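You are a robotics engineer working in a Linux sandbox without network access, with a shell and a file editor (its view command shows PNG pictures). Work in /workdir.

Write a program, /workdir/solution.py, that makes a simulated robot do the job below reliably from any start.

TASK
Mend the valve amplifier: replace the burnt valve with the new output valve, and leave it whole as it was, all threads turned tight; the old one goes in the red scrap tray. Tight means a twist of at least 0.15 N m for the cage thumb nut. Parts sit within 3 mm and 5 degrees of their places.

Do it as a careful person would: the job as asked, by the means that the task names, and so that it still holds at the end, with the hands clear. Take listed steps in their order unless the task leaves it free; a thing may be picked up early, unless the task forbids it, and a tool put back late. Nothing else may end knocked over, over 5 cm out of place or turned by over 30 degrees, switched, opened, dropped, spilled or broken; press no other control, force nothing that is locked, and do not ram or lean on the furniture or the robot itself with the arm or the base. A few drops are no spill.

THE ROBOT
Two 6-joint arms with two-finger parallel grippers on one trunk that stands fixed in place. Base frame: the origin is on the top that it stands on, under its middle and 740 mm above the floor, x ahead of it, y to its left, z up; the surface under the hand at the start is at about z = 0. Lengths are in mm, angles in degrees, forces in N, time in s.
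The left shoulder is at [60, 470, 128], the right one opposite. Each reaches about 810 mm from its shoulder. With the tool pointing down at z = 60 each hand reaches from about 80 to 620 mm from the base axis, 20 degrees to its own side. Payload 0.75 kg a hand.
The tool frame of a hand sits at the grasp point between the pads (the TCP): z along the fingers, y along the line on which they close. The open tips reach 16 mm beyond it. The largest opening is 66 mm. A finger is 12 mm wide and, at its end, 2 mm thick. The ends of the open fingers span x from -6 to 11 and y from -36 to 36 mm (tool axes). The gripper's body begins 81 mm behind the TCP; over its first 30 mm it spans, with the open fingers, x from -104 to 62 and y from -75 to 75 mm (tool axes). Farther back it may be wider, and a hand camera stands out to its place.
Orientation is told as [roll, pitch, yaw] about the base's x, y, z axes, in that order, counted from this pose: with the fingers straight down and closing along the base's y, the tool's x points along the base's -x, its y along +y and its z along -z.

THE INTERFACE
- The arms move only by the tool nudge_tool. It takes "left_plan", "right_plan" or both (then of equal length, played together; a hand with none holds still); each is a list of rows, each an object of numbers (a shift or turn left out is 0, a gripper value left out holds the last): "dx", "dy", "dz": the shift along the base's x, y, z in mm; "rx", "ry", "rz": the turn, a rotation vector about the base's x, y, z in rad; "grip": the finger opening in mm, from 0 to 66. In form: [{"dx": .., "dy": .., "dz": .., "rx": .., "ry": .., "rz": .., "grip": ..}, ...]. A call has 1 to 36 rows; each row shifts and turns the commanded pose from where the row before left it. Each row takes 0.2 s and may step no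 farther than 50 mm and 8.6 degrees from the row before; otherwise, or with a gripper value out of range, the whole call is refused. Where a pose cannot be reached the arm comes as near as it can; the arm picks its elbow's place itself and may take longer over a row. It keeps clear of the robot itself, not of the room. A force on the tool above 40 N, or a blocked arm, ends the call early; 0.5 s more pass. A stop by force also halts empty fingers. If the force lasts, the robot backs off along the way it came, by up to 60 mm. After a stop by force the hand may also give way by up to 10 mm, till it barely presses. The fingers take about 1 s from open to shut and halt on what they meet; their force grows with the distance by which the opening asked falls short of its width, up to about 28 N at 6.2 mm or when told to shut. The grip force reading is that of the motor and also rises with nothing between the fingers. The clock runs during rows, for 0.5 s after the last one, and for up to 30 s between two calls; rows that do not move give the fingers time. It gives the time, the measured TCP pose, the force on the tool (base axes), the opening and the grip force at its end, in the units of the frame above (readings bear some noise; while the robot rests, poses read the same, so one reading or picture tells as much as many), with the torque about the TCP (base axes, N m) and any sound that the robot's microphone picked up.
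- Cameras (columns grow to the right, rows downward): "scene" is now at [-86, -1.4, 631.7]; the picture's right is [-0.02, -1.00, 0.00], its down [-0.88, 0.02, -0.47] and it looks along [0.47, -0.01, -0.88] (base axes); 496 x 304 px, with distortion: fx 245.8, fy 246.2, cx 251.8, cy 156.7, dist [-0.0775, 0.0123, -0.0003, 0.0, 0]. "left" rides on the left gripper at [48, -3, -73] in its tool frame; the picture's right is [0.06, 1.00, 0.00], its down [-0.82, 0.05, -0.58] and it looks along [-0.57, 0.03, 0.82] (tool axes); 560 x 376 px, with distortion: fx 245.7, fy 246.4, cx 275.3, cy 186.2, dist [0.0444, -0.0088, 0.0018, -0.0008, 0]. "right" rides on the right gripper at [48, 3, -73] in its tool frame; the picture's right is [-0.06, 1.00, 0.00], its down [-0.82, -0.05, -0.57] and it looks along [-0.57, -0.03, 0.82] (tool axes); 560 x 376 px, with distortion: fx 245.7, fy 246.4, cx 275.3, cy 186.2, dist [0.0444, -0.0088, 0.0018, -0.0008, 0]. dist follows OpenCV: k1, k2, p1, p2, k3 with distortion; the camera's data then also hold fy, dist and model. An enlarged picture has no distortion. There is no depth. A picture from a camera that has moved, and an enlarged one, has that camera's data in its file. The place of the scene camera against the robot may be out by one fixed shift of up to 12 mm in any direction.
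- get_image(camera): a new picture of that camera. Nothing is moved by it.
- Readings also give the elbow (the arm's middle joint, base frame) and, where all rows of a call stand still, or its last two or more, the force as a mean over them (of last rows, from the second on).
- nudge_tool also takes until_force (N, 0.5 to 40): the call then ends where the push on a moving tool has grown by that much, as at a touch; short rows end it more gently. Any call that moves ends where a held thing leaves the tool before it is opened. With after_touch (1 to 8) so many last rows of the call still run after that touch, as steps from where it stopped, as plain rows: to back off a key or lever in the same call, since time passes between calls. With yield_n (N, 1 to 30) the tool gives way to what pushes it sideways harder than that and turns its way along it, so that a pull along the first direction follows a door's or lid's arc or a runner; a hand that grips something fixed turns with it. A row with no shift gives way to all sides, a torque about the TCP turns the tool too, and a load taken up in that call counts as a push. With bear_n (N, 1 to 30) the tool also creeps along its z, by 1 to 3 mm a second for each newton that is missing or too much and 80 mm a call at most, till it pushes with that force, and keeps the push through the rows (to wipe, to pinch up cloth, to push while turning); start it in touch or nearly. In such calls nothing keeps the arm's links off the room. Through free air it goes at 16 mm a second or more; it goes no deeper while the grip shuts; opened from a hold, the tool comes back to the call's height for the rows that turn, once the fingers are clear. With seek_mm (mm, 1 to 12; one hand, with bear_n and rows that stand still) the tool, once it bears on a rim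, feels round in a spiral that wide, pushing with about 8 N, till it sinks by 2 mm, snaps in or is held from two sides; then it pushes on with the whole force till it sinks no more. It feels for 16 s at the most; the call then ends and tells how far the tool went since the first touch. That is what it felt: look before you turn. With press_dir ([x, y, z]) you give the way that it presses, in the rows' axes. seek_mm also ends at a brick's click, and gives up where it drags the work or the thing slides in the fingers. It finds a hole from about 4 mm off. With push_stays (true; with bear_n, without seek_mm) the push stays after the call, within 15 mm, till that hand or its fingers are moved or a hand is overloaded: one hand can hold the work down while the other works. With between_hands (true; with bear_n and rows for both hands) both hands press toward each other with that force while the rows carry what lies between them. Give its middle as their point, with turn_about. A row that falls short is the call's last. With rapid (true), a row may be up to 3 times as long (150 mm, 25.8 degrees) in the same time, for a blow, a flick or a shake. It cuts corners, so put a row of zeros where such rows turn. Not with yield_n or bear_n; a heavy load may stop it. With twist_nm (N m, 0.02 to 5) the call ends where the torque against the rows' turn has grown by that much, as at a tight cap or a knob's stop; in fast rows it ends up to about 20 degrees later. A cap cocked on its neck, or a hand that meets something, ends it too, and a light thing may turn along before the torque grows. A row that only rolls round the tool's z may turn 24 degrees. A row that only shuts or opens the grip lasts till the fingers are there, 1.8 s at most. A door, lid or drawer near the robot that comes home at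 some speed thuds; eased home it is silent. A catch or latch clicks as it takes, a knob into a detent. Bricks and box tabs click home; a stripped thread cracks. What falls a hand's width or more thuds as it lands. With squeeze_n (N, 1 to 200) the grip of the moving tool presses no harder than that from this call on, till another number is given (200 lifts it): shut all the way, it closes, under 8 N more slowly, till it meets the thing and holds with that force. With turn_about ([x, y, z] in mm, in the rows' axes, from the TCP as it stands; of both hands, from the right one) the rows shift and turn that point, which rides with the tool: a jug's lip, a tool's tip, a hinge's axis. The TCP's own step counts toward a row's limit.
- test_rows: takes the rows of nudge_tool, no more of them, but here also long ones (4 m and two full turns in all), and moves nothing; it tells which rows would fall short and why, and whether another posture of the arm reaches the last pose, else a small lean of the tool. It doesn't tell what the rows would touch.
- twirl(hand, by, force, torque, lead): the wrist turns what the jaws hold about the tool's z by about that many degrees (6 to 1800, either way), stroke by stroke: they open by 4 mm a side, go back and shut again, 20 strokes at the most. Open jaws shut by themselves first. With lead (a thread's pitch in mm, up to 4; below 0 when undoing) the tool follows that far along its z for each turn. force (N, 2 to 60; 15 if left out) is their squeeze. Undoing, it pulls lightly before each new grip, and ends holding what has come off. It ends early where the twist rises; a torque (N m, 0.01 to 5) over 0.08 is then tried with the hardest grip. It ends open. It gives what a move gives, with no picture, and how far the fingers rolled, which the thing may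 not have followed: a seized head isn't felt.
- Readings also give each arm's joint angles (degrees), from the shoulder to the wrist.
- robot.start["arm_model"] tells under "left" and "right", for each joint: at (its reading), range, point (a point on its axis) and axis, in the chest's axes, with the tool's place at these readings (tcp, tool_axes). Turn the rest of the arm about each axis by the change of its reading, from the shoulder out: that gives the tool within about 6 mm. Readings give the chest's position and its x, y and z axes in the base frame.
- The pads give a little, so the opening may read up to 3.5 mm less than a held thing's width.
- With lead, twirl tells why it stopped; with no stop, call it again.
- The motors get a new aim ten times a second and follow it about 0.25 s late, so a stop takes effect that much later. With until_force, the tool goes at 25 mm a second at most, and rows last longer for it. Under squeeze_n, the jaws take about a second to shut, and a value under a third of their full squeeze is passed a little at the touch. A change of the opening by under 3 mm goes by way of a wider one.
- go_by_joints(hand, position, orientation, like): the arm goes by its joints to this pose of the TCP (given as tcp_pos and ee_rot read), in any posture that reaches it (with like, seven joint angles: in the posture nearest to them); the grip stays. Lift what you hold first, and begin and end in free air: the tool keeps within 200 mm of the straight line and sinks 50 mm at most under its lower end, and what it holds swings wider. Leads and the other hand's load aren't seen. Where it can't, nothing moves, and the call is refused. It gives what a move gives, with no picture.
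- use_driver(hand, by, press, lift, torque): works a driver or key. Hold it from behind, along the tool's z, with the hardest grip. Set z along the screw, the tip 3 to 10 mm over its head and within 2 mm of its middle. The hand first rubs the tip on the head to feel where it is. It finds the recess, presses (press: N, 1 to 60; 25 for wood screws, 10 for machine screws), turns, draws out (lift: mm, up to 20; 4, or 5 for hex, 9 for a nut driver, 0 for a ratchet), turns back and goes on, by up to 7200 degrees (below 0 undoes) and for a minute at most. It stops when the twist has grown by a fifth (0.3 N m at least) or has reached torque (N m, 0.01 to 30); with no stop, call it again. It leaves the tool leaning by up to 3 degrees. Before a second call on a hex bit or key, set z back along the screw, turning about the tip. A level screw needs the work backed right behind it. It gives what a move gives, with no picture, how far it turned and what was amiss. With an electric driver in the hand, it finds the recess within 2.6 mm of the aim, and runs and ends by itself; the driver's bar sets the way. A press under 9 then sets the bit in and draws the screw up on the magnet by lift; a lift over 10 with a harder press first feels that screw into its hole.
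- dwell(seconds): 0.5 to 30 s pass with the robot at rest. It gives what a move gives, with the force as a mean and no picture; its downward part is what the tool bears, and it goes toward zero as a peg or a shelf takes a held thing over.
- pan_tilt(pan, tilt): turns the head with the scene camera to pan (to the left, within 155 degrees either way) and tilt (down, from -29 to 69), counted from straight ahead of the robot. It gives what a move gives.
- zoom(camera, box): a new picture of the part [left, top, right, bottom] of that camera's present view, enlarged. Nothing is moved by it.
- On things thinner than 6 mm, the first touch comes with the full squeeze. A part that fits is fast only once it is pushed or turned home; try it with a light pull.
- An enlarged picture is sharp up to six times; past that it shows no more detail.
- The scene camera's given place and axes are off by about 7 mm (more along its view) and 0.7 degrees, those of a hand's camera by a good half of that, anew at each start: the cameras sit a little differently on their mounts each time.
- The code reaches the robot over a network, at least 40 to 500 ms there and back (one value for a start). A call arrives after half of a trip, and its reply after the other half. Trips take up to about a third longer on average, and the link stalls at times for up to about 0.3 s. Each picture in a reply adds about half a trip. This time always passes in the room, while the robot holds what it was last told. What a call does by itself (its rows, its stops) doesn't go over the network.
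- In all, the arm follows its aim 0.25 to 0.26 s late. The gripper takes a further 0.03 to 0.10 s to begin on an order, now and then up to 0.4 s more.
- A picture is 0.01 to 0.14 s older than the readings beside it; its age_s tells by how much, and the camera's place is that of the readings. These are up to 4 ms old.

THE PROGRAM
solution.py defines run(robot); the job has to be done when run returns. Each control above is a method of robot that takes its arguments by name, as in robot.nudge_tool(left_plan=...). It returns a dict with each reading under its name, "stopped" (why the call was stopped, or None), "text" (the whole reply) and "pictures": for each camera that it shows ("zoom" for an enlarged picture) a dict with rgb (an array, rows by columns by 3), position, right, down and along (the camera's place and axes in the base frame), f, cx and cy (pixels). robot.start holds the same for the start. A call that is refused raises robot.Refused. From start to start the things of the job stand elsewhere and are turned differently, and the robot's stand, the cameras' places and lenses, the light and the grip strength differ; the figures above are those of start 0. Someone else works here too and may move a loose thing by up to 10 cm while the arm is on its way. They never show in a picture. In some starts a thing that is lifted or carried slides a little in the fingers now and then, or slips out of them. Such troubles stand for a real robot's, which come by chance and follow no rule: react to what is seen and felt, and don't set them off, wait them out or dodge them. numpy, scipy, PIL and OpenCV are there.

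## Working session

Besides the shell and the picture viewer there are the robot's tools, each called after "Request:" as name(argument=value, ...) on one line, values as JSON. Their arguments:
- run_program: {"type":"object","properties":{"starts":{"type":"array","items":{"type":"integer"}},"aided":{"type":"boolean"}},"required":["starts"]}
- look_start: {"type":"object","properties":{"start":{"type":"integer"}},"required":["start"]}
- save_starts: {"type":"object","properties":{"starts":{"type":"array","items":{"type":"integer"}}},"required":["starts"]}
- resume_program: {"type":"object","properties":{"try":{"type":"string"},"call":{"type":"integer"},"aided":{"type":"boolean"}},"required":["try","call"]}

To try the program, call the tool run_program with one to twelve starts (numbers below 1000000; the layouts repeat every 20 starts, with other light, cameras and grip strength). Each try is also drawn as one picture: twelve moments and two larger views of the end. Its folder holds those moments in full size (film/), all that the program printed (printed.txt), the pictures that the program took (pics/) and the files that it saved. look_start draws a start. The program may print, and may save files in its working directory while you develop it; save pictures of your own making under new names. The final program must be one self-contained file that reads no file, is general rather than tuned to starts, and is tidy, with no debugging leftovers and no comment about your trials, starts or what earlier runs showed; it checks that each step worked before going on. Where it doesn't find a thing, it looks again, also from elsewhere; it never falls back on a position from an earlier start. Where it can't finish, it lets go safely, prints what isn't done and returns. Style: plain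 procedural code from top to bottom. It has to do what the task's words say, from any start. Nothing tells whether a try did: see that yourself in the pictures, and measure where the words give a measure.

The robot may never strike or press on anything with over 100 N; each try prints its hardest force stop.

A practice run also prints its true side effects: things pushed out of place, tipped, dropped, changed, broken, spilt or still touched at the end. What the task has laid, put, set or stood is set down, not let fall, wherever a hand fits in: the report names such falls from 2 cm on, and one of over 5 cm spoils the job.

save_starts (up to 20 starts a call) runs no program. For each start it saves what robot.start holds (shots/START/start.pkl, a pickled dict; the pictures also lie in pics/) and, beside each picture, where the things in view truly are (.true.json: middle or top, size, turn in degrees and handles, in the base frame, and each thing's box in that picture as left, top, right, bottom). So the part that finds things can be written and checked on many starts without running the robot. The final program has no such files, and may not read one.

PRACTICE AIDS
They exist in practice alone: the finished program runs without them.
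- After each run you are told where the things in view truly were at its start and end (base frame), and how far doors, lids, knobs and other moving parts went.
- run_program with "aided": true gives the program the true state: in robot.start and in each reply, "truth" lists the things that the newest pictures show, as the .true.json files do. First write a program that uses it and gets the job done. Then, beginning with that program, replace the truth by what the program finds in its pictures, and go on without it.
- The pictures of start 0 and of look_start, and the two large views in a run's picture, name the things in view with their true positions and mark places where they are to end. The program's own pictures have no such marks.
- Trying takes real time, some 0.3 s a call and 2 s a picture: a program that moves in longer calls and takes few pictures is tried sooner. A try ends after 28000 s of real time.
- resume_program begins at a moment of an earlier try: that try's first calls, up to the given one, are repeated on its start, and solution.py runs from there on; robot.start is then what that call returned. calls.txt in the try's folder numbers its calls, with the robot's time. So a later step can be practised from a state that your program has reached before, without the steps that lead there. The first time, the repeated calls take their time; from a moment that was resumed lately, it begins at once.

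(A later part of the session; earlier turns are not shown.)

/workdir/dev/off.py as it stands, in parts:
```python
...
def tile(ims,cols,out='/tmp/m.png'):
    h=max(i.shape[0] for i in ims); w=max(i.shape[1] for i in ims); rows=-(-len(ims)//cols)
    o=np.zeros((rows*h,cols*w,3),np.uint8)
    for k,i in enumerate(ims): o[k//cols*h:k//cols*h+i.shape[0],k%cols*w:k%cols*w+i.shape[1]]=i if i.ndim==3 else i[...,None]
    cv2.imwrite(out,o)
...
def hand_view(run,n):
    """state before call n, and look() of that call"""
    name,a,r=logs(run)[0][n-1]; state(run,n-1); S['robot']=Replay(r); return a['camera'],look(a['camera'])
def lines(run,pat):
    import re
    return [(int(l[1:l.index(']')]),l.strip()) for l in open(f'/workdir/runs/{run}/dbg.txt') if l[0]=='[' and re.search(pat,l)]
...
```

```bash
cd /workdir; sed -n 331,640p dev/p5_job.py; cat dev/dbg.py; cat dev/off.py; cat mk.py; cat dev/ed.py
```

```text
        move(hand, over(hand, seat, 17))
    park(hand)
    raise Missed(f'the {name} does not take the thread')


def put_nuts_on():
    for hand in SIDE:
        name = hand + ' nut'
        if not mounted(name):
            take(name, [hand], lambda _, G: lean_of(G) < 5)
            start_thread(hand)
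            strokes([hand], -1, 4)
            leave_nut(hand)


def tighten_nuts():
    """Both hands turn their nuts down, till the twist has stayed well over that of free turning."""
    for hand in SIDE:
        go_to_nut(hand)
    hands, last = list(SIDE), {hand: [] for hand in SIDE}
    for _ in range(50):
        strokes(hands, -1, 3 if min(S[hand]['nut_height'] for hand in hands) > 0.4 else 1)
        for hand in hands:
            twists = S[hand]['free_twists'] if S[hand]['nut_height'] > 0.4 else last[hand]
            twists.append(S['now'][hand + '_ft_torque'][2])
        hands = [hand for hand in hands
                 if len(last[hand]) < 6 or np.mean(last[hand][-4:]) - np.median(S[hand]['free_twists']) < 0.17]
        if not hands:
            break
    dbg('twists', {h: (S[h]['free_twists'], last[h]) for h in SIDE}, tr('cage thumb nut'))
    for hand in SIDE:
        leave_nut(hand)
    if hands:
        raise Missed('a thumb nut does not come tight')


# ---------------------------------------------------------------- the cage

def over_valves(hand):
    return (np.abs((tool(hand) @ S[hand]['hold'])[:2, 3]) < 25).all()


def take_cage_off():
    seat = SEATS['cage']
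    if not holder_of('cage') and not mounted('cage'):
        survey('cage')
        if S['at']['cage'][2, 3] < DECK / 2:
            return
    hand = take('cage', SIDE, lambda hand, G: True)
    if over_valves(hand):
        move(hand, over(hand, seat, 30), 5, push=0)
        move(hand, over(hand, seat, 104), 10)
    park(hand)


def put_cage_back():
    def suits(hand, G):
        return fits_at(hand, [seat @ G, raised(seat @ G, 104)], 66, ['cage'])

    seat = SEATS['cage']
    if mounted('cage'):
        return
    hand = take('cage', SIDE, suits)
    if not over_valves(hand):
        travel(hand, over(hand, seat, 104))
        line_up(hand, seat, 100, 2)
    move(hand, over(hand, seat, 16), 7)
    for k in range(10):
        line_up(hand, aside(seat, k, 0.8), 15, 0.6)
        if touch_down(hand, over(hand, aside(seat, k, 0.8), 0), (8, 3, -3)) < 3:
            check_hold(hand, look(hand))
            dbg(put(tool(hand) @ S[hand]['hold'], KINDS['cage']['tips']), tr('valve cage'))
            if put(tool(hand) @ S[hand]['hold'], KINDS['cage']['tips'])[:, 2].max() < DECK + 4:
                return let_go(hand, seat)
        move(hand, over(hand, seat, 15), 3, push=0)
    raise Missed('the cage does not go over its studs')


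# ---------------------------------------------------------------- the valves

def way_into_tray(hand, G):
    """For a valve gripped by G: the tool's poses when its tip meets the tray's floor and when it lies; or None."""
    tray = S['at']['tray']
    across = G[:3, 1] * [1, 1, 0] / np.hypot(G[0, 1], G[1, 1])
    own = np.array([across, np.cross(UP, across), UP])
    ways = []
    for lean, end, side, shift in itertools.product(range(90, 20, -10), (1, -1), (1, -1), (0, -12)):
        R, flat = (tray[:3, :3] @ turn((-end * a * DEG, 0, 0)) @ np.diag([side, side, 1]) @ own for a in (lean, 90))
        first = frame(put(tray, (shift, -end * 40, 4)) - (KINDS['valve']['hull'] @ R[2]).min() * UP, R)
        slide = (flat - R) @ (66 * UP) * [1, 1, 0] + (20 - put(first, 66 * UP)[2]) * UP
        ways.append((90 - lean + 1.2 * max(0, lean_of(first @ G) - 25), first @ G, frame(slide) @ first @ G))
    for _, first, last in sorted(ways, key=lambda way: way[0]):
        if lean_of(first) < 60 and fits_at(hand, [last, first, raised(first, 45)], 36, ['burnt valve']):
            return first, last
    return None


def lay_in_tray(hand):
    """Lowers the valve on its tip and lets it swing down between the fingers, till it lies."""
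    for _ in range(3):
        way = way_into_tray(hand, inv(S[hand]['hold']))
        if way is None:
            park(hand)
            raise Missed('there is no way into the tray')
        travel(hand, raised(way[0], 45))
        view, tray = look(hand), S['at']['tray']
        take_bearing(hand, view)
        check_hold(hand, view)
        if not sight(hand, view, 'tray', 12) and not search(scene_view(), 'tray'):
            park(hand)
            raise Missed('the tray is not where it was')
        if np.linalg.norm(between(tray, S['at']['tray'])[:2]) < 6:
            break
        map_table(scene_view())
    first, last = way_into_tray(hand, inv(S[hand]['hold'])) or way
    move(hand, raised(first, 4))
    set_grip(hand, 0, squeeze_n=9)
    for k in np.linspace(0, 1, 5):
        move(hand, shifted(first, between(first, last) * [*[np.sin(k * np.pi / 2)] * 2, k, 0, 0, 0]), 4, push=1)
        show(hand, 'laying')
    let_go(hand, resting('valve', put(tool(hand), KINDS['valve']['pad']) * [1, 1, 0], 90, yaw_of(S['at']['tray']) + 90))
    set_grip(hand, 42, squeeze_n=200)


def is_scrapped():
    name = 'burnt valve'
    if mounted(name) or holder_of(name):
        return False
    survey('tray', name)
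    return in_tray(put(S['at'][name], middle_of(name)))


def scrap_burnt_valve():
    def suits(hand, G):
        return (not mounted(name) or abs(G[0, 1]) > 0.9) and way_into_tray(hand, G) is not None

    name = 'burnt valve'
    if not is_scrapped():
        hand = take(name, ['right', 'left'], suits)
        if np.linalg.norm((tool(hand) @ S[hand]['hold'])[:2, 3]) < 10:
            move(hand, over(hand, SEATS[name], 32), 5)
        lay_in_tray(hand)
        dbg(tr('burnt valve'))
        if not is_scrapped():
            raise Missed('the burnt valve is not in the tray')


def turn_to_stripe(name):
    """Finds which way the white stripe of a standing valve faces, from one side after the other. Tells if it did."""
    view = scene_view()
    T = find_stripe(enlarged(view, put(S['at'][name], 40 * UP), 65), S['at'][name])
    eye = put(inv(S['at'][name]), view['T'][:3, 3])
    for side in np.degrees(np.arctan2(eye[1], eye[0])) + np.array([120, -120, 180, 60, -60, 0]):
        if T is not None:
            break
        for pitch, hand in itertools.product((0, -15, 15, -30), SIDE):
            spy = S['at'][name] @ backed(grasp(name, side + 180, pitch), 50) @ frame((22, 0, 0))
            if fits_at(hand, [spy], 66, margin=12):
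                stand_by(OTHER[hand])
                travel(hand, spy, 66)
                view = look(hand)
                take_bearing(hand, view)
                if not sight(hand, view, name, 18):
                    raise Missed(f'the {name} is not where it was')
                close = enlarged(placed(view, tool(hand)), put(S['at'][name], 25 * UP), 30, hand)
                T = find_stripe(close, S['at'][name])
                break
    if T is not None:
        S['at'][name] = T
        dbg('valve', pose_str(T), tr('output valve'))
    return T is not None


def fit_new_valve():
    def suits(hand, G):
        return fits_at(hand, [seat @ G, raised(seat @ G, 40), backed(seat @ G, 42)], 42, [name])

    name, seat = 'new valve', SEATS['new valve']
    if mounted(name):
        return
    hand = take(name, sorted(SIDE, key=lambda h: -SIDE[h] * S['at'].get(name, seat)[1, 3]), suits)
    travel(hand, over(hand, seat, 30))
    for k in range(8):
        aim = aside(seat, k, 0.5) @ frame(R=turn(UP * (0, 0, 5, -5)[k % 4] * DEG))
        line_up(hand, aim, 19, 0.5)
        dbg(tr('output valve'))
        S['heard'].clear()
        if touch_down(hand, over(hand, aim, 0), (11, 6, 2)) < 10:
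            for push in (6, 12, 16):
                move(hand, over(hand, seat, 0), 3, push=push)
                show(hand, 'press')
            check_hold(hand, look(hand))
            above = (tool(hand) @ S[hand]['hold'])[2, 3] - seat[2, 3]
            dbg('above', above, S['heard'], tr('output valve'))
            if above < (4 if 'snap' in ' '.join(S['heard']) else 1.5):
                return let_go(hand, seat)
        move(hand, raised(tool(hand), 8), 3, push=-6)
        move(hand, over(hand, seat, 22), 4)
    park(hand)
    raise Missed('the new valve does not go into its socket')


# ---------------------------------------------------------------- the job

def get_ready():
    """Finds the amplifier and the loose things, and learns where the hands and their cameras truly are."""
    for hand, s in SIDE.items():
        q = posture(hand, inv(S['amp']) @ upright((270, 340 * s, 290), -60 * s))
        call('go_by_joints', hand=hand, position=[270, 340 * s, 290], orientation=[0, 0, -60 * s],
             like=np.insert(q / DEG, 2, 0).tolist())
        S[hand]['aim'] = q
        set_grip(hand, 66)
    find_amp()
    survey('tray', 'new valve')
    for hand, s in SIDE.items():
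        for x, y, z in ((20, 150, 250), (-20, 190, 270), (10, 120, 280), (-50, 150, 250)):
            known = calibrate_camera(hand)
            move(hand, upright((x, y * s, z), -90 * s), 25)
            if known and take_bearing(hand, look(hand), wide=True):
                break
        else:
            raise Missed(f'the {hand} hand does not find its bearings')


def draw_back():
    """Takes the empty hands away from whatever they are at."""
    for hand in SIDE:
        if not S[hand]['held'] and S[hand]['aim'] is not None:
            relax(hand)
            set_grip(hand, min(max(gap(hand) + 7, 29), 66), squeeze_n=200)
            if clearance(hand, S[hand]['q'], gap(hand))[0] < 20:
                move(hand, backed(tool(hand), 35))
    for hand in SIDE:
        if S[hand]['aim'] is not None and S['clutter'] is not None:
            stand_by(hand)


def regroup():
    """After a mishap: finds the amplifier anew, and takes what has fallen on to it to the table."""
    draw_back()
    if S['clutter'] is not None and not any(S[hand]['held'] for hand in SIDE):
        find_amp()
        fallen = list(S['lost'])
        survey(*fallen)
        for name in fallen:
            if name.endswith('nut') and S['at'][name][2, 3] > DECK / 2:
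                rearrange(name)


def look_over():
    """Sees that the cage and its nuts are in their places, and the burnt valve in the tray."""
    scrap_burnt_valve()
    find_amp()


def give_up():
    for hand in SIDE:
        if S[hand]['held'] == 'cage' and over_valves(hand):
            touch_down(hand, over(hand, SEATS['cage'], 0), (8, 3, -3))
            let_go(hand)
        elif S[hand]['held']:
            park(hand)
    draw_back()


STEPS = ((get_ready, 'finding the parts'), (undo_nuts, 'undoing the thumb nuts'), (take_cage_off, 'taking the cage off'),
         (scrap_burnt_valve, 'laying the burnt valve in the tray'), (fit_new_valve, 'fitting the new valve'),
         (put_cage_back, 'putting the cage back'), (put_nuts_on, 'putting the thumb nuts on'),
         (tighten_nuts, 'tightening the thumb nuts'), (look_over, 'the last check'))


def attempt(what, *actions):
    """Does the actions in turn, and tells whether all went well."""
    try:
        for action in actions:
            action()
    except (Missed, S['robot'].Refused) as trouble:
        print(f'{what}: {trouble}')
        dbg('TROUBLE', what, trouble)
        return False
    return True


def do_steps(steps):
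    for k, (step, what) in enumerate(steps):
        dbg('STEP', what, S['now']['time'])
        if not attempt(what, step) and not any(attempt(what, regroup, step) for _ in range(6)):
            any(attempt('letting go', give_up) for _ in range(3))
            print('Not done: ' + ', '.join(what for _, what in steps[k:]) + '.')
            return
    print('The amplifier is mended.')

# ---- development helpers
import pickle, os
np.set_printoptions(precision=2,suppress=True,linewidth=220)
POSES={}; LOG=[]; OUT=[]; NCALL=[0]
def dbg(*a):
    OUT.append(f'[{NCALL[0]}] '+' '.join(f'{x:.2f}' if isinstance(x,(float,np.floating)) else str(x) for x in a))
    open('dbg.txt','a').write(OUT[-1]+'\n')
def overlay(view,T,shape,s=1):
    o=cv2.resize(np.ascontiguousarray(view['rgb'][:,:,::-1]),None,fx=s,fy=s,interpolation=cv2.INTER_CUBIC)
    hid=cv2.resize(view['hidden'].astype(np.uint8),None,fx=s,fy=s,interpolation=cv2.INTER_NEAREST)
    o[cv2.morphologyEx(hid,cv2.MORPH_GRADIENT,np.ones((2,2)))>0]=(255,0,255)
    if shape:
        E=shape(put(inv(T),view['T'][:3,3])); uv=project(view,put(T,E[:,:3]))
        for u in uv[in_sight(view,uv)]:
            x,y=((u+.5)*s).astype(int); o[max(y-1,0):y+1,max(x-1,0):x+1]=(0,255,0)
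    return o
def dbg_fit(tag,views,shape,f):
    dbg(tag,'score',f['score'],'n',f['count'],'x',f['x'][:3],f['x'][3:]/DEG)
    for i,v in enumerate(views): cv2.imwrite(f"f{NCALL[0]:04d}_{'_'.join(tag.split(' at ')[0].split())}{i}.jpg",overlay(v,f['T'],shape))
def extra(r):
    return ' / '.join(l for l in r['text'].split('\n') if not l.startswith(('left_','right_','chest','head pan','time:','taken')) and 'joints allow' not in l and 'stops so far' not in l and 'f, cx and cy' not in l)
_call=call
def call(name,**a):
    keep_state(); r=_call(name,**a); NCALL[0]+=1
    LOG.append((name,a,r))
    if r['pictures']: POSES[NCALL[0]]={h:tool(h) for h in SIDE}
    e=extra(r)
    if e or r['stopped']: dbg('   >>',name,e,'| STOPPED',r['stopped'])
    return r
def pose_str(T):
    R=T[:3,:3]@FINGERS_DOWN if T[2,2]<0 else T[:3,:3]
    y=yaw_of(T); tilt=Rot.from_matrix(R@turn(-UP*y*DEG)).as_rotvec()/DEG
    return f'{T[:3,3]} tilt {tilt[:2]} yaw {y:.1f}'
def show(h,tag=''):
    r=S['now']; dbg(tag,h,'t',r['time'],pose_str(tool(h)),'F',r[h+'_force'],'T',r[h+'_ft_torque'],'gap',gap(h),'gf',r[h+'_grip_force'],'q6',r[h+'_joint angles'][6])
def truth(name):
    for n,a,r in LOG[::-1]+[(0,0,S['robot'].start)]:
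        t=[x for x in r.get('truth',[]) if x['name']==name and 'centre' in x]
        if t: return t
STATES={}
def keep_state():
    import zlib
    d={k:(v if k!='now' else {a:b for a,b in v.items() if a not in('pictures','truth')}) for k,v in S.items() if k!='robot'}
    if d['clutter'] is not None: d['clutter']=np.clip(d['clutter'],0,255).astype(np.uint8)
    STATES[NCALL[0]]=zlib.compress(pickle.dumps(d),1)
def restore(robot,n,blob):
    import base64
    import zlib; blob=base64.b64decode(blob)
    S.clear(); S.update(pickle.loads(zlib.decompress(blob) if blob[0]==0x78 else blob)); S['clutter']=None if S['clutter'] is None else S['clutter']*1.; S['robot']=robot; NCALL[0]=n
    S.setdefault('heard',[])
    for h in SIDE: S[h].setdefault('nut_height',0.); S[h].setdefault('free_twists',[])
def dump():
    keep_state(); pickle.dump(STATES,open('states.pkl','wb'))
    pickle.dump(LOG,open('log.pkl','wb')); pickle.dump(POSES,open('poses.pkl','wb'))
def tr(name): 
    t=truth(name) or []
    c=truth('amplifier chassis') or [x for x in S['robot'].start.get('truth',[]) if x['name']=='amplifier chassis']
    c=np.array(c[0]['centre'])*[1,1,0]-[41,0,0] if c else 0
    return [((np.array(x['centre'])-c).tolist(),x['yaw'],x['tilt']) for x in t]
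def dbg_map(m): cv2.imwrite(f'map{NCALL[0]:04d}.jpg',np.clip(m[::-1,::-1]*3+60*(m[::-1,::-1]>0),0,255).astype(np.uint8))
RESUME=None
def devrun(robot,body):
    if RESUME: restore(robot,*RESUME)
    else: begin(robot)
    try: body()
    except Missed as e: dbg('MISSED',e); print('MISSED',e)
    finally: dump()
# offline helpers
import pickle,json,glob,sys,time
for f in sorted(glob.glob('/workdir/dev/p[0-9]_*.py')): exec(open(f).read())
np.set_printoptions(precision=2,suppress=True,linewidth=220)
def dbg(*a): print(*[f'{x:.2f}' if isinstance(x,(float,np.floating)) else x for x in a])
def dbg_fit(tag,views,shape,f): dbg(tag,'score',f['score'],'n',f['count'],'x',f['x'][:3],f['x'][3:]/DEG)
def loadv(f):
    f=f[:-4] if f.endswith('.png') else f
    p=json.load(open(f+'.json')); p['rgb']=cv2.imread(f+'.png')[:,:,::-1].copy(); return make_view(p)
def overlay(view,T,shape,s=1):
    o=cv2.resize(np.ascontiguousarray(view['rgb'][:,:,::-1]),None,fx=s,fy=s,interpolation=cv2.INTER_CUBIC)
    if shape:
        E=shape(put(inv(T),view['T'][:3,3])); uv=project(view,put(T,E[:,:3]))
        for u in uv[in_sight(view,uv)]:
            x,y=((u+.5)*s).astype(int); o[max(y-1,0):y+1,max(x-1,0):x+1]=(0,255,0)
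    return o
def tile(ims,cols,out='/tmp/m.png'):
    h=max(i.shape[0] for i in ims); w=max(i.shape[1] for i in ims); rows=-(-len(ims)//cols)
    o=np.zeros((rows*h,cols*w,3),np.uint8)
    for k,i in enumerate(ims): o[k//cols*h:k//cols*h+i.shape[0],k%cols*w:k%cols*w+i.shape[1]]=i if i.ndim==3 else i[...,None]
    cv2.imwrite(out,o)
def dbg_map(m): pass
def show(*a): pass

def state(run,n):
    import zlib
    b=pickle.load(open(f'/workdir/runs/{run}/states.pkl','rb'))[n]
    S.clear(); S.update(pickle.loads(zlib.decompress(b) if b[0]==0x78 else b))
    if S['clutter'] is not None: S['clutter']=S['clutter']*1.
    S.setdefault('heard',[])
    for h in SIDE: S[h].setdefault('nut_height',0.); S[h].setdefault('free_twists',[])
def pose_str(T):
    R=T[:3,:3]@FINGERS_DOWN if T[2,2]<0 else T[:3,:3]
    y=yaw_of(T); tilt=Rot.from_matrix(R@turn(-UP*y*DEG)).as_rotvec()/DEG
    return f'{T[:3,3]} tilt {tilt[:2]} yaw {y:.1f}'
def tr(n): return ''
_C={}
def logs(run):
    if run not in _C:
        if len(_C)>1: _C.pop(next(iter(_C)))
        _C[run]=(pickle.load(open(f'/workdir/runs/{run}/log.pkl','rb')),pickle.load(open(f'/workdir/runs/{run}/states.pkl','rb')))
    return _C[run]
def state(run,n):
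    import zlib
    b=logs(run)[1][n]
    S.clear(); S.update(pickle.loads(zlib.decompress(b) if b[0]==0x78 else b))
    if S['clutter'] is not None: S['clutter']=S['clutter']*1.
    S.setdefault('heard',[])
    for h in SIDE: S[h].setdefault('nut_height',0.); S[h].setdefault('free_twists',[])
class Replay:
    class Refused(Exception): pass
    def __init__(s,r): s.r=r
    def get_image(s,**k): return s.r
def hand_view(run,n):
    """state before call n, and look() of that call"""
    name,a,r=logs(run)[0][n-1]; state(run,n-1); S['robot']=Replay(r); return a['camera'],look(a['camera'])
def lines(run,pat):
    import re
    return [(int(l[1:l.index(']')]),l.strip()) for l in open(f'/workdir/runs/{run}/dbg.txt') if l[0]=='[' and re.search(pat,l)]
def zoom_view(run,n):
    """the zoom of call n, placed in the amp frame with the state after it"""
    name,a,r=logs(run)[0][n-1]; state(run,n); v=make_view(r['pictures']['zoom']); c=a['camera']
    if c=='scene': return placed(v,S['scene_fix'])
    return dict(v,T=tool(c)@S[c]['mount'])
def true_at(run,n,name):
    L=logs(run)[0]
    for _,_,r in L[:n][::-1]:
        t=[x for x in r.get('truth',[]) if x['name']==name and 'centre' in x]
        if t: break
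    for _,_,r in L[:n][::-1]:
        c=[x for x in r.get('truth',[]) if x['name']=='amplifier chassis']
        if c: break
    c=np.array(c[0]['centre'])*[1,1,0]-[41,0,0]
    return [((np.array(x['centre'])-c).tolist(),x['yaw'],x['tilt']) for x in t]
#!/usr/bin/env python3
"""mk.py script [try call]: builds a development solution.py"""
import sys,pickle,base64,os,glob
parts=[open(f).read() for f in sorted(glob.glob('dev/p[0-9]_*.py'))+['dev/dbg.py']]
parts.append(open(sys.argv[1]).read())
if len(sys.argv)>2:
    d='runs/'+sys.argv[2]; n=int(sys.argv[3])
    blob=pickle.load(open(d+'/states.pkl','rb'))[n]
    parts.append(f'RESUME=({n},{base64.b64encode(blob)!r})\n')
parts.append('def run(robot):\n    devrun(robot,body)\n')
open('solution.py','w').write('\n'.join(parts))
compile(open('solution.py').read(),'solution.py','exec')
import re
def sub(f,a,b):
    f=glob.glob(f'/workdir/dev/p{f}_*.py')[0]
    s=open(f).read(); assert s.count(a)==1,(f,a,s.count(a)); open(f,'w').write(s.replace(a,b))
def subdef(name,new):
    for f in glob.glob('/workdir/dev/p[0-9]_*.py'):
        s=open(f).read(); m=re.search(r'^def '+name+r'\(.*?(?=^def |^# |^[A-Z_][A-Z_, ]* = |\Z)',s,re.S|re.M)
        if m:
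            open(f,'w').write((s[:m.start()]+(new.strip('\n')+'\n\n\n' if new else '')+s[m.end():]).rstrip('\n')+'\n'); return
    assert 0,name
import glob
```

```bash
cd /workdir; ls runs | grep -E '^02[2-9]'; for d in runs/024_*; do echo $d $(ls -la $d/log.pkl $d/states.pkl 2>/dev/null | awk '{print $5}') $(ls $d/pics 2>/dev/null | wc -l) $(wc -l < $d/dbg.txt); done; df -h /workdir | tail -1; cat dev/g1.py; cat dev/mock.py
```

```text
022_start0
023_start0
024_start1
024_start13
024_start15
024_start18
024_start2
024_start3
024_start4
024_start5
024_start6
024_start7
024_start8
024_start9
runs/024_start1 122077166 12451512 448 534
runs/024_start13 207836201 16465812 808 699
runs/024_start15 8990212 1188834 38 73
runs/024_start18 157192295 12703896 610 514
runs/024_start2 125582905 9138100 520 395
runs/024_start3 428289066 28893683 1520 1082
runs/024_start4 180902186 14868288 666 639
runs/024_start5 381608062 22987911 1382 931
runs/024_start6 351613448 18998172 1238 823
runs/024_start7 338764951 18588232 1278 817
runs/024_start8 48660976 4242522 204 188
runs/024_start9 364725625 19868051 1338 863
/dev/vda        252G  5.9G   76G   8% /
def body():
    do_steps(STEPS)
# planning test with ideal arms and ideal eyes
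exec(open('/workdir/dev/off.py').read())
VERB=[1]
def dbg(*a):
    if VERB[0] and isinstance(a[0],str) and a[0] not in('settled','touched','survey') and (VERB[0]>1 or a[0]!='travel'): print(*[f'{x:.2f}' if isinstance(x,(float,np.floating)) else x for x in a])
class R0:
    class Refused(Exception): pass
def near_thing(hand):
    for n,T in S['at'].items():
        if n!='tray' and np.linalg.norm(put(T,kind(n)['grip']*UP)-put(tool(hand),kind(n)['pad']))<9: return n
def setgap(hand,o):
    if o is None: return
    n=S[hand]['held'] or near_thing(hand)
    S['now'][hand+'_finger_gap']=kind(n)['width'] if o==0 and n else o
def play(plans,**k):
    for h,p in plans.items():
        rows_of(h,p)
        for a,o in p: setgap(h,o)
        S['now'][h+'_ft_torque']=[0,0,.4 if S[h]['nut_height']<0.2 else .1]
def follow(hand,Q,opening=None,push=None):
    S[hand]['q']=Q[-1]; S[hand]['aim']=Q[-1]; setgap(hand,opening)
    if push and push<0:
        if S[hand]['held'] and not (S[hand]['held'].endswith('nut') and tool(hand)[2,3]>60) or not S[hand]['held']:
            S[hand]['q']=solve(hand,raised(tool(hand),3),Q[-1])
        else: S[hand]['q']=solve(hand,raised(tool(hand),-3),Q[-1])
def call(name,**a):
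    if name=='go_by_joints': S[a['hand']]['q']=np.array(a['like'])[JOINTS]*DEG
def look(hand): return dict(T=np.eye(4))
def scene_view(): return dict(T=inv(S['amp'])@frame((-86,0,630)))
def enlarged(v,*a): return v
def take_bearing(*a,**k): return True
def sight(*a): return True
def check_hold(*a): return True
def calibrate_camera(h): return True
def find_amp(): pass
def map_table(v): pass
def search(v,name,hand=None): S['lost'].discard(name); return name in S['at']
def find_stripe(v,T): return T
def touch_down(hand,T,hs): move(hand,T); return 0
def fresh():
    state('018_start7',19); S['robot']=R0
```

```bash
cd /workdir; for d in runs/024_*; do echo == $d; grep -E 'STEP|TROUBLE' $d/dbg.txt | cut -c1-110 | awk '{printf "%s | ", $0} END {print ""}' | sed 's/STEP //g; s/TROUBLE/!!/g' | cut -c1-1200; done
```

```text
== runs/024_start1
[1] finding the parts 1.20 | [17] undoing the thumb nuts 22.10 | [78] taking the cage off 259.80 | [102] laying the burnt valve in the tray 303.00 | [208] !! laying the burnt valve in the tray the burnt valve is not in the tray | [279] !! laying the burnt valve in the tray the right hand finds no clear way | [306] fitting the new valve 613.20 | [350] putting the cage back 683.20 | [384] putting the thumb nuts on 739.00 | [469] !! putting the thumb nuts on the amplifier is not where it was | [473] !! putting the thumb nuts on the amplifier is not where it was | [481] !! putting the thumb nuts on the amplifier is not where it was | [485] !! putting the thumb nuts on the amplifier is not where it was | [494] !! putting the thumb nuts on the amplifier is not where it was | [515] tightening the thumb nuts 948.90 | [555] the last check 1119.60 | 
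== runs/024_start13
[1] finding the parts 1.20 | [17] undoing the thumb nuts 25.20 | [90] taking the cage off 297.40 | [119] laying the burnt valve in the tray 351.50 | [182] fitting the new valve 474.70 | [271] putting the cage back 618.00 | [328] putting the thumb nuts on 709.40 | [409] tightening the thumb nuts 870.20 | [453] the last check 1053.60 | [486] !! the last check the burnt valve is out of reach | [532] !! the last check the burnt valve is out of reach | [579] !! the last check the burnt valve is out of reach | [625] !! the last check the burnt valve is out of reach | [672] !! the last check the burnt valve is out of reach | [720] !! the last check the burnt valve is out of reach | [767] !! the last check the burnt valve is out of reach | 
== runs/024_start15
[1] finding the parts 1.10 | [20] undoing the thumb nuts 19.60 | [58] !! undoing the thumb nuts there is no room for the left nut | [62] !! undoing the thumb nuts there is no room for the left nut | [64] !! undoing the thumb nuts there is no room for the left nut | [66] !! undoing the thumb nuts there is no room for the left nut | [68] !! undoing the thumb nuts there is no room for the left nut | [70] !! undoing the thumb nuts there is no room for the left nut | [72] !! undoing the thumb nuts there is no room for the left nut | [72] !! letting go there is no room for the left nut | [72] !! letting go there is no room for the left nut | [72] !! letting go there is no room for the left nut | 
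== runs/024_start18
[1] finding the parts 1.10 | [22] undoing the thumb nuts 21.90 | [90] taking the cage off 249.40 | [115] laying the burnt valve in the tray 287.60 | [228] !! laying the burnt valve in the tray the burnt valve is nowhere to be seen | [291] fitting the new valve 492.40 | [464] !! fitting the new valve there is no good grip on the new valve | [531] !! fitting the new valve the new valve is not where it was | [533] !! fitting the new valve the left hand cannot reach | [535] !! fitting the new valve the left hand cannot reach | [537] !! fitting the new valve the left hand cannot reach | [539] !! fitting the new valve the left hand cannot reach | [541] !! fitting the new valve the left hand cannot reach | [543] !! letting go the left hand cannot reach | [545] !! letting go the left hand cannot reach | [547] !! letting go the left hand cannot reach | 
== runs/024_start2
[1] finding the parts 1.20 | [19] undoing the thumb nuts 25.00 | [86] taking the cage off 272.40 | [117] laying the burnt valve in the tray 326.60 | [185] fitting the new valve 447.40 | [228] putting the cage back 515.70 | [243] !! putting the cage back the cage is not where it was | [275] !! putting the cage back the cage is out of reach | [306] !! putting the cage back the cage is out of reach | [337] !! putting the cage back the cage is out of reach | [368] !! putting the cage back the cage is out of reach | [399] !! putting the cage back the cage is out of reach | [430] !! putting the cage back the cage is out of reach | 
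== runs/024_start3
[1] finding the parts 1.10 | [17] undoing the thumb nuts 18.00 | [88] taking the cage off 248.90 | [114] laying the burnt valve in the tray 287.90 | [225] !! laying the burnt valve in the tray the burnt valve is nowhere to be seen | [318] !! laying the burnt valve in the tray the burnt valve is nowhere to be seen | [411] !! laying the burnt valve in the tray the burnt valve is nowhere to be seen | [472] fitting the new valve 660.00 | [615] !! fitting the new valve the new valve does not go into its socket | [774] !! fitting the new valve the new valve does not go into its socket | [869] !! fitting the new valve the new valve is nowhere to be seen | [960] !! fitting the new valve the new valve is nowhere to be seen | [1051] !! fitting the new valve the new valve is nowhere to be seen | [1143] !! fitting the new valve the new valve is nowhere to be seen | [1234] !! fitting the new valve the new valve is nowhere to be seen | 
== runs/024_start4
[1] finding the parts 1.10 | [18] undoing the thumb nuts 17.50 | [85] taking the cage off 243.60 | [112] laying the burnt valve in the tray 282.00 | [179] fitting the new valve 374.10 | [301] !! fitting the new valve the new valve does not go into its socket | [632] !! fitting the new valve the new valve is nowhere to be seen | [681] !! fitting the new valve stopped in row 2 (right hand): the force on the tool passed its limit at 4 | [686] !! fitting the new valve the amplifier is not where it was | [688] !! fitting the new valve row 1 steps farther than a row can; nothing moved | [690] !! fitting the new valve row 1 steps farther than a row can; nothing moved | [692] !! fitting the new valve row 1 steps farther than a row can; nothing moved | [692] !! letting go row 1 steps farther than a row can; nothing moved |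 [692] !! letting go row 1 steps farther than a row can; nothing moved | [692] !! letting go row 1 steps farther than a row can; nothing moved | 
== runs/024_start5
[1] finding the parts 1.10 | [17] undoing the thumb nuts 17.90 | [85] taking the cage off 240.80 | [115] laying the burnt valve in the tray 283.10 | [223] !! laying the burnt valve in the tray the burnt valve is nowhere to be seen | [274] fitting the new valve 459.70 | [406] !! fitting the new valve the new valve does not go into its socket | [512] !! fitting the new valve the new valve is nowhere to be seen | [615] !! fitting the new valve the new valve is nowhere to be seen | [718] !! fitting the new valve the new valve is nowhere to be seen | [821] !! fitting the new valve the new valve is nowhere to be seen | [924] !! fitting the new valve the new valve is nowhere to be seen | [1027] !! fitting the new valve the new valve is nowhere to be seen | 
== runs/024_start6
[1] finding the parts 1.20 | [17] undoing the thumb nuts 23.50 | [83] taking the cage off 272.70 | [110] laying the burnt valve in the tray 321.00 | [139] !! laying the burnt valve in the tray there is no way into the tray | [403] !! laying the burnt valve in the tray the burnt valve is nowhere to be seen | [496] !! laying the burnt valve in the tray the burnt valve is nowhere to be seen | [589] !! laying the burnt valve in the tray the burnt valve is nowhere to be seen | [684] !! laying the burnt valve in the tray the burnt valve is nowhere to be seen | [779] !! laying the burnt valve in the tray the burnt valve is nowhere to be seen | [872] !! laying the burnt valve in the tray the burnt valve is nowhere to be seen | 
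== runs/024_start7
[1] finding the parts 1.10 | [17] undoing the thumb nuts 19.10 | [80] taking the cage off 253.80 | [106] laying the burnt valve in the tray 296.80 | [178] !! laying the burnt valve in the tray the burnt valve is not in the tray | [291] !! laying the burnt valve in the tray there is no way into the tray | [408] !! laying the burnt valve in the tray the burnt valve is nowhere to be seen | [521] !! laying the burnt valve in the tray the burnt valve is nowhere to be seen | [636] !! laying the burnt valve in the tray the burnt valve is nowhere to be seen | [750] !! laying the burnt valve in the tray the burnt valve is nowhere to be seen | [863] !! laying the burnt valve in the tray the burnt valve is nowhere to be seen | 
== runs/024_start8
[1] finding the parts 1.20 | [17] undoing the thumb nuts 22.00 | [81] taking the cage off 259.20 | [88] !! taking the cage off the amplifier is not where it was | [108] !! taking the cage off the amplifier is not where it was | [128] !! taking the cage off the amplifier is not where it was | [148] !! taking the cage off the amplifier is not where it was | [168] !! taking the cage off the amplifier is not where it was | [188] !! taking the cage off the amplifier is not where it was | [208] !! taking the cage off the amplifier is not where it was | 
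== runs/024_start9
[1] finding the parts 1.10 | [17] undoing the thumb nuts 20.10 | [88] taking the cage off 258.30 | [116] laying the burnt valve in the tray 303.40 | [188] !! laying the burnt valve in the tray the burnt valve is not in the tray | [386] !! laying the burnt valve in the tray the burnt valve is nowhere to be seen | [493] !! laying the burnt valve in the tray the burnt valve is nowhere to be seen | [600] !! laying the burnt valve in the tray the burnt valve is nowhere to be seen | [706] !! laying the burnt valve in the tray the burnt valve is nowhere to be seen | [813] !! laying the burnt valve in the tray the burnt valve is nowhere to be seen | [919] !! laying the burnt valve in the tray the burnt valve is nowhere to be seen | 
```

```bash
cd /workdir; cp -r dev dev_bak4; rm -f /tmp/m.png; cat > /tmp/a.py <<'E'
exec(open('/workdir/dev/off.py').read())
ims=[]
for run in ('024_start1','024_start3','024_start6','024_start13'):
    for pat in ('hold burnt','hold new'):
        L=lines(run,pat); n=L[0][0]; print(run,L[0])
        h,v=hand_view(run,n)
        ims.append(cv2.resize(v['rgb'][90:330,160:400,::-1],None,fx=2,fy=2,interpolation=cv2.INTER_CUBIC))
tile(ims,4)
E
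python3 /tmp/a.py
```

```text
024_start1 (120, '[120] hold burnt valve score 0.50 n 94 x [1.58 0.04 2.45] [  0.   -10.41   0.03]')
024_start1 (330, '[330] hold new valve score 0.69 n 93 x [ 0.28 -0.06  0.24] [-0.39  1.67  0.  ]')
024_start3 (137, '[137] hold burnt valve score 0.60 n 93 x [-1.95 -0.1   0.16] [ 0.02  1.07 -0.  ]')
024_start3 (506, '[506] hold new valve score 0.62 n 91 x [-0.16 -0.1  -0.16] [-0.37 -0.17 -0.  ]')
024_start6 (132, '[132] hold burnt valve score 0.50 n 87 x [ 4.42  0.11 -6.64] [ -0.77 -10.48   0.18]')Traceback (most recent call last):
  File "/tmp/a.py", line 5, in <module>
    L=lines(run,pat); n=L[0][0]; print(run,L[0])
                        ~^^^
IndexError: list index out of range
```

View /tmp/m.png

```text
The path /tmp/m.png does not exist. Please provide a valid path.
```

```bash
cd /workdir; sed -i "s/'024_start6'/'024_start5'/" /tmp/a.py; python3 /tmp/a.py
```

```text
024_start1 (120, '[120] hold burnt valve score 0.50 n 94 x [1.58 0.04 2.45] [  0.   -10.41   0.03]')
024_start1 (330, '[330] hold new valve score 0.69 n 93 x [ 0.28 -0.06  0.24] [-0.39  1.67  0.  ]')
024_start3 (137, '[137] hold burnt valve score 0.60 n 93 x [-1.95 -0.1   0.16] [ 0.02  1.07 -0.  ]')
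024_start3 (506, '[506] hold new valve score 0.62 n 91 x [-0.16 -0.1  -0.16] [-0.37 -0.17 -0.  ]')
024_start5 (135, '[135] hold burnt valve score 0.63 n 89 x [-1.95 -0.15 -1.14] [ 0.19  0.92 -0.  ]')
024_start5 (306, '[306] hold new valve score 0.66 n 88 x [-0.21 -0.05 -0.77] [-0.67 -3.69  0.  ]')
024_start13 (136, '[136] hold burnt valve score 0.50 n 110 x [ 0.3  -0.04  1.15] [ 0.07 -2.3  -0.02]')
024_start13 (214, '[214] hold new valve score 0.54 n 109 x [-0.5   0.02  0.13] [-0.24  0.64  0.09]')
```

View /tmp/m.png

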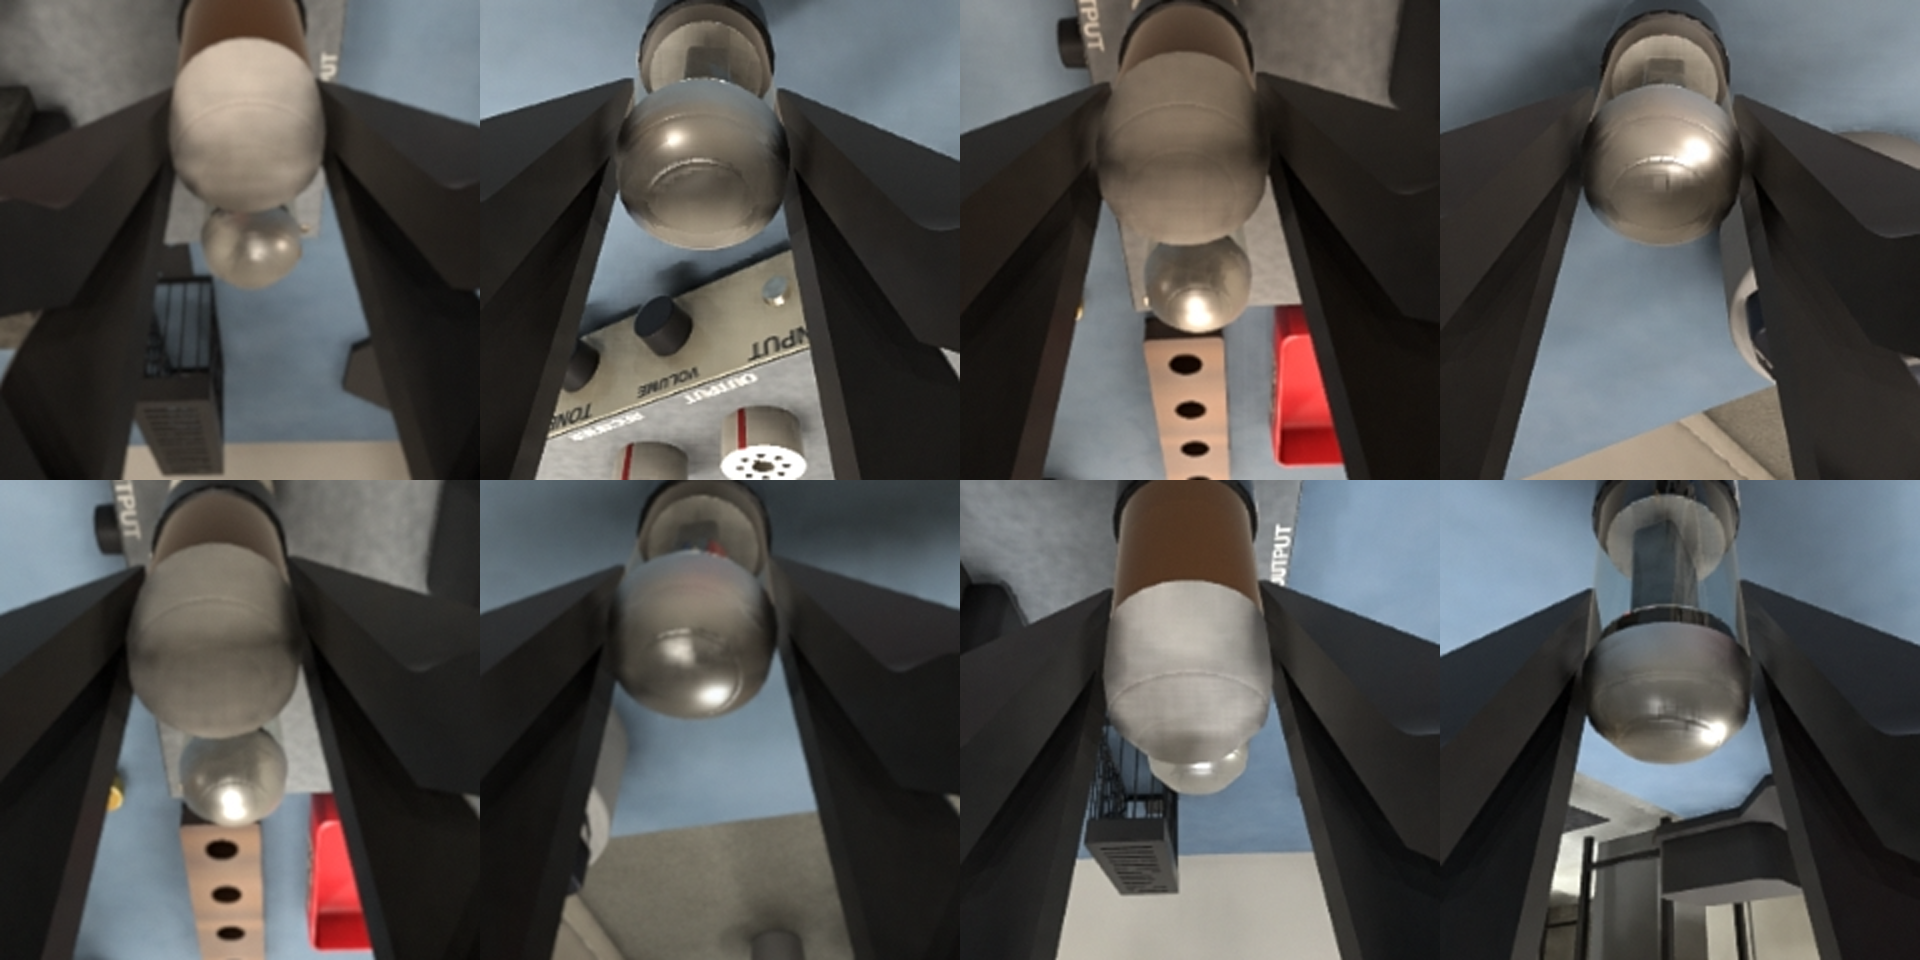

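```bash
cd /workdir; rm -f /tmp/m.png; grep -n -E "sight new|new valve at|stripe|rearrange|take new|hold new|TROUBLE" runs/024_start18/dbg.txt | cut -c1-230 | sed -n 1,75p
```

```text
5:[11] new valve at [-128. -264.    0.] score 0.25 n 154 x [-0.35  0.12 -0.02] [ 0.05 -0.02  0.91]
6:[12] new valve at [-160.  564.    0.] score 0.22 n 156 x [ 0.06  0.01 -0.05] [0.01 0.05 1.39]
7:[13] new valve at [168. 216.   0.] score 0.32 n 138 x [ 0.04 -0.12  0.01] [-0.49 -0.24 -0.94]
8:[14] new valve at [-104. -364.    0.] score 0.24 n 139 x [-0.75  0.2  -0.01] [-0.02 -0.   -0.  ]
9:[15] new valve at [-40. 636.   0.] score 0.05 n 75 x [0.39 1.05 0.09] [ 0.01 -0.01  0.  ]
10:[16] new valve at [-148. -168.    0.] score 0.55 n 127 x [ 0.13 -0.23  0.08] [ 0.24  0.02 -0.78]
86:[93] new valve at [-152. -164.    0.] score 0.56 n 127 x [-0.31  0.34  0.07] [ 0.18 -0.01 -1.21]
109:[119] new valve at [-128. -260.    0.] score 0.26 n 154 x [-0.3   0.77 -0.02] [-0.03 -0.04  0.9 ]
110:[120] new valve at [-164.  560.    0.] score 0.19 n 137 x [-0.92 -1.6  -0.14] [ 0.02  0.02 -0.59]
111:[121] new valve at [168. 216.   0.] score 0.33 n 138 x [ 0.1  -0.05  0.02] [-0.46 -0.22 -1.05]
112:[122] new valve at [-104. -364.    0.] score 0.23 n 139 x [-0.75  0.2  -0.02] [-0.01 -0.   -0.02]
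113:[123] new valve at [-40. 636.   0.] score 0.04 n 75 x [0.28 1.03 0.08] [ 0.01 -0.    0.  ]
114:[124] new valve at [188. 456.   0.] score 0.19 n 116 x [-0.3  -0.51 -0.04] [-0.19  0.03  4.79]
115:[125] new valve at [-32. 108.  56.] score 0.26 n 137 x [ 0.19 -0.62 -0.02] [ 0.07  0.03 -0.74]
143:[156] new valve at [-128. -260.    0.] score 0.26 n 154 x [-0.3   0.8  -0.02] [-0.07 -0.04  0.91]
144:[157] new valve at [-164.  560.    0.] score 0.18 n 137 x [-0.76 -0.89 -0.07] [-0.01  0.01 -0.38]
145:[158] new valve at [168. 216.   0.] score 0.32 n 138 x [ 0.06 -0.12  0.02] [-0.5  -0.25 -0.99]
146:[159] new valve at [-104. -364.    0.] score 0.23 n 139 x [-0.76  0.17 -0.02] [-0.01  0.    0.04]
147:[160] new valve at [-40. 636.   0.] score 0.06 n 58 x [0.19 1.09 0.09] [ 0.01 -0.    0.  ]
148:[161] new valve at [188. 460.   0.] score 0.21 n 140 x [0.81 0.9  0.09] [-0.1   0.12 -2.34]
149:[162] new valve at [ -32. -120.   56.] score 0.32 n 139 x [ 0.12 -0.53  0.01] [ 0.01  0.22 -0.39]
216:[228] TROUBLE laying the burnt valve in the tray the burnt valve is nowhere to be seen
220:[238] new valve at [-128. -260.    0.] score 0.26 n 154 x [-0.66  0.62 -0.02] [-0.08 -0.05  0.97]
221:[239] new valve at [-164.  560.    0.] score 0.18 n 138 x [-0.95 -1.67 -0.14] [ 0.02  0.02 -0.68]
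222:[240] new valve at [-104. -364.    0.] score 0.21 n 154 x [ 0.95  1.25 -0.01] [-0.05 -0.   -1.27]
223:[241] new valve at [168. 216.   0.] score 0.32 n 138 x [ 0.07 -0.26 -0.  ] [-0.5  -0.25 -0.94]
224:[242] new valve at [-40. 636.   0.] score 0.06 n 55 x [0.28 0.22 0.02] [-0. -0.  0.]
225:[243] new valve at [188. 452.   0.] score 0.21 n 139 x [1.33 0.32 0.08] [-0.02  0.14 -3.47]
226:[244] new valve at [ -32. -120.   56.] score 0.31 n 139 x [-0.32 -0.6  -0.02] [ 0.01  0.08 -0.26]
239:[257] new valve at [-128. -260.    0.] score 0.26 n 154 x [-0.67  0.64 -0.02] [-0.09 -0.05  0.98]
240:[258] new valve at [-164.  560.    0.] score 0.18 n 138 x [-0.96 -1.76 -0.14] [ 0.01  0.02 -0.62]
241:[259] new valve at [168. 216.   0.] score 0.33 n 138 x [ 0.09 -0.22 -0.01] [-0.51 -0.26 -0.99]
242:[260] new valve at [-104. -364.    0.] score 0.21 n 154 x [ 0.95  1.25 -0.01] [-0.05 -0.01 -1.27]
243:[261] new valve at [-40. 636.   0.] score 0.07 n 55 x [0.27 0.4  0.04] [-0. -0.  0.]
244:[262] new valve at [188. 452.   0.] score 0.19 n 114 x [0.32 0.33 0.04] [-0.14 -0.01  3.93]
245:[263] new valve at [ -32. -120.   56.] score 0.31 n 139 x [-0.31 -0.59 -0.02] [ 0.01  0.07 -0.28]
277:[294] new valve at [-128. -260.    0.] score 0.26 n 154 x [-0.66  0.63 -0.02] [-0.07 -0.05  1.  ]
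278:[295] new valve at [-164.  560.    0.] score 0.20 n 137 x [ 0.7  -1.33 -0.07] [-0.03 -0.16  4.43]
279:[296] new valve at [168. 216.   0.] score 0.33 n 138 x [ 0.01 -0.25 -0.01] [-0.53 -0.27 -0.96]
280:[297] new valve at [-104. -364.    0.] score 0.21 n 154 x [ 0.96  1.26 -0.01] [-0.05 -0.01 -1.28]
281:[298] new valve at [-40. 636.   0.] score 0.21 n 75 x [-1.06 -0.1  -0.03] [-0.   -0.02  0.1 ]
282:[299] new valve at [188. 452.   0.] score 0.18 n 115 x [-0.21 -1.7  -0.1 ] [-0.14  0.01  3.69]
283:[300] new valve at [ -32. -120.   56.] score 0.32 n 139 x [-0.35 -0.58 -0.02] [ 0.01  0.06 -0.32]
296:[313] new valve at [-120. -192.    0.] score 0.58 n 140 x [-0.6   2.19 -0.35] [ 0.48  0.05 -0.85]
299:[314] rearrange new valve left [-139.34 -202.39   16.93] tilt [87.36 14.05] yaw 99.2 tool [-149.59 -138.73   23.19] tilt [ 0. -0.] yaw -80.9 to [-136.    -70.97   17.64] tilt [88.   -0.02] yaw 90.0 [-136.     -6.45   23.35] ti
302:[316] sight new valve score 0.54 n 136 x [-0.65  0.34 -0.13] [0.38 0.07 0.48]
305:[318] sight new valve score 0.53 n 136 x [-0.09  0.1   0.02] [ 0.47  0.08 -0.09]
311:[327] hold new valve score 0.58 n 110 x [-1.51 -0.09  1.97] [-0.01 -1.51  0.43]
314:[329] hold new valve score 0.62 n 111 x [-0.93 -0.02  1.48] [-0.01 -0.55  0.31]
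329:[349] new valve at [-140.  -32.    0.] score 0.56 n 137 x [ 0.04  0.61 -0.03] [0.23 0.   0.12]
331:[349] rearrange new valve left [-137.72  -69.92   17.44] tilt [88.23  0.19] yaw 90.1 tool [-137.86   -5.45   23.4 ] tilt [ 0. -0.] yaw -89.9 to [-136.    -70.97   17.64] tilt [88.  0.] yaw 90.0 [-136.     -6.48   23.35] tilt [
334:[351] sight new valve score 0.56 n 136 x [ 0.76  0.41 -1.32] [ 0.17 -0.01 -0.37]
337:[353] sight new valve score 0.55 n 136 x [ 0.07 -0.08 -0.2 ] [0.11 0.01 0.51]
342:[360] hold new valve score 0.61 n 111 x [-1.83  0.11  1.65] [ 0.01 -1.34 -0.7 ]
345:[362] hold new valve score 0.63 n 111 x [-0.41 -0.03  0.55] [-0.   -0.36 -0.08]
360:[382] new valve at [-140.  -32.    0.] score 0.58 n 137 x [-1.09 -0.64 -0.06] [0.2  0.01 0.24]
362:[382] rearrange new valve left [-136.46  -71.17   17.43] tilt [88.2   0.37] yaw 90.2 tool [-136.73   -6.71   23.36] tilt [-0. -0.] yaw -89.8 to [-136.    -70.97   17.64] tilt [88.    0.01] yaw 90.0 [-136.     -6.49   23.35] ti
365:[384] sight new valve score 0.59 n 136 x [ 1.05  0.28 -1.61] [0.13 0.01 0.16]
368:[386] sight new valve score 0.57 n 136 x [-0.07 -0.18 -0.1 ] [-0.02 -0.   -0.09]
373:[394] hold new valve score 0.62 n 111 x [-1.64 -0.02  1.94] [-0.02 -1.52  0.43]
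376:[396] hold new valve score 0.63 n 110 x [-0.11  0.01  0.18] [-0.   -0.11  0.03]
391:[416] new valve at [-140.  -36.    0.] score 0.58 n 137 x [ 0.62 -0.04 -0.04] [0.29 0.01 0.25]
393:[416] rearrange new valve left [-137.05  -69.95   17.38] tilt [88.29  0.39] yaw 90.2 tool [-137.33   -5.48   23.41] tilt [-0.  0.] yaw -89.8 to [-136.    -70.97   17.64] tilt [88.    0.01] yaw 90.0 [-136.     -6.47   23.35] ti
396:[418] sight new valve score 0.61 n 136 x [ 0.89  0.43 -1.77] [ 0.02 -0.   -0.01]
399:[420] sight new valve score 0.52 n 136 x [ 0.29 -0.04  0.34] [0.12 0.01 0.27]
404:[425] hold new valve score 0.62 n 112 x [-1.46  0.02  2.16] [ 0.01 -1.21 -0.13]
407:[427] hold new valve score 0.62 n 112 x [-0.07  0.01  0.12] [ 0.   -0.07 -0.  ]
422:[447] new valve at [-140.  -32.    0.] score 0.56 n 137 x [ 0.76  0.18 -0.07] [-0.07 -0.01 -0.17]
424:[447] rearrange new valve left [-137.22  -70.34   17.62] tilt [87.93 -0.26] yaw 89.8 tool [-137.03   -5.88   23.24] tilt [-0. -0.] yaw -90.2 to [-136.    -70.97   17.64] tilt [88. -0.] yaw 90.0 [-136.     -6.52   23.34] tilt [
427:[449] sight new valve score 0.56 n 136 x [ 1.31  0.1  -1.4 ] [0.14 0.03 0.71]
430:[451] sight new valve score 0.56 n 136 x [-0.19 -0.18 -0.62] [ 0.09 -0.01 -0.26]
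435:[456] hold new valve score 0.61 n 112 x [-1.19 -0.07  0.9 ] [-0.02 -0.84  0.45]
438:[458] hold new valve score 0.62 n 112 x [-0.13  0.03  0.2 ] [-0.   -0.1   0.08]
441:[464] TROUBLE fitting the new valve there is no good grip on the new valve
456:[485] new valve at [-140.  -36.    0.] score 0.59 n 136 x [0.63 0.37 0.03] [0.31 0.01 0.36]
```

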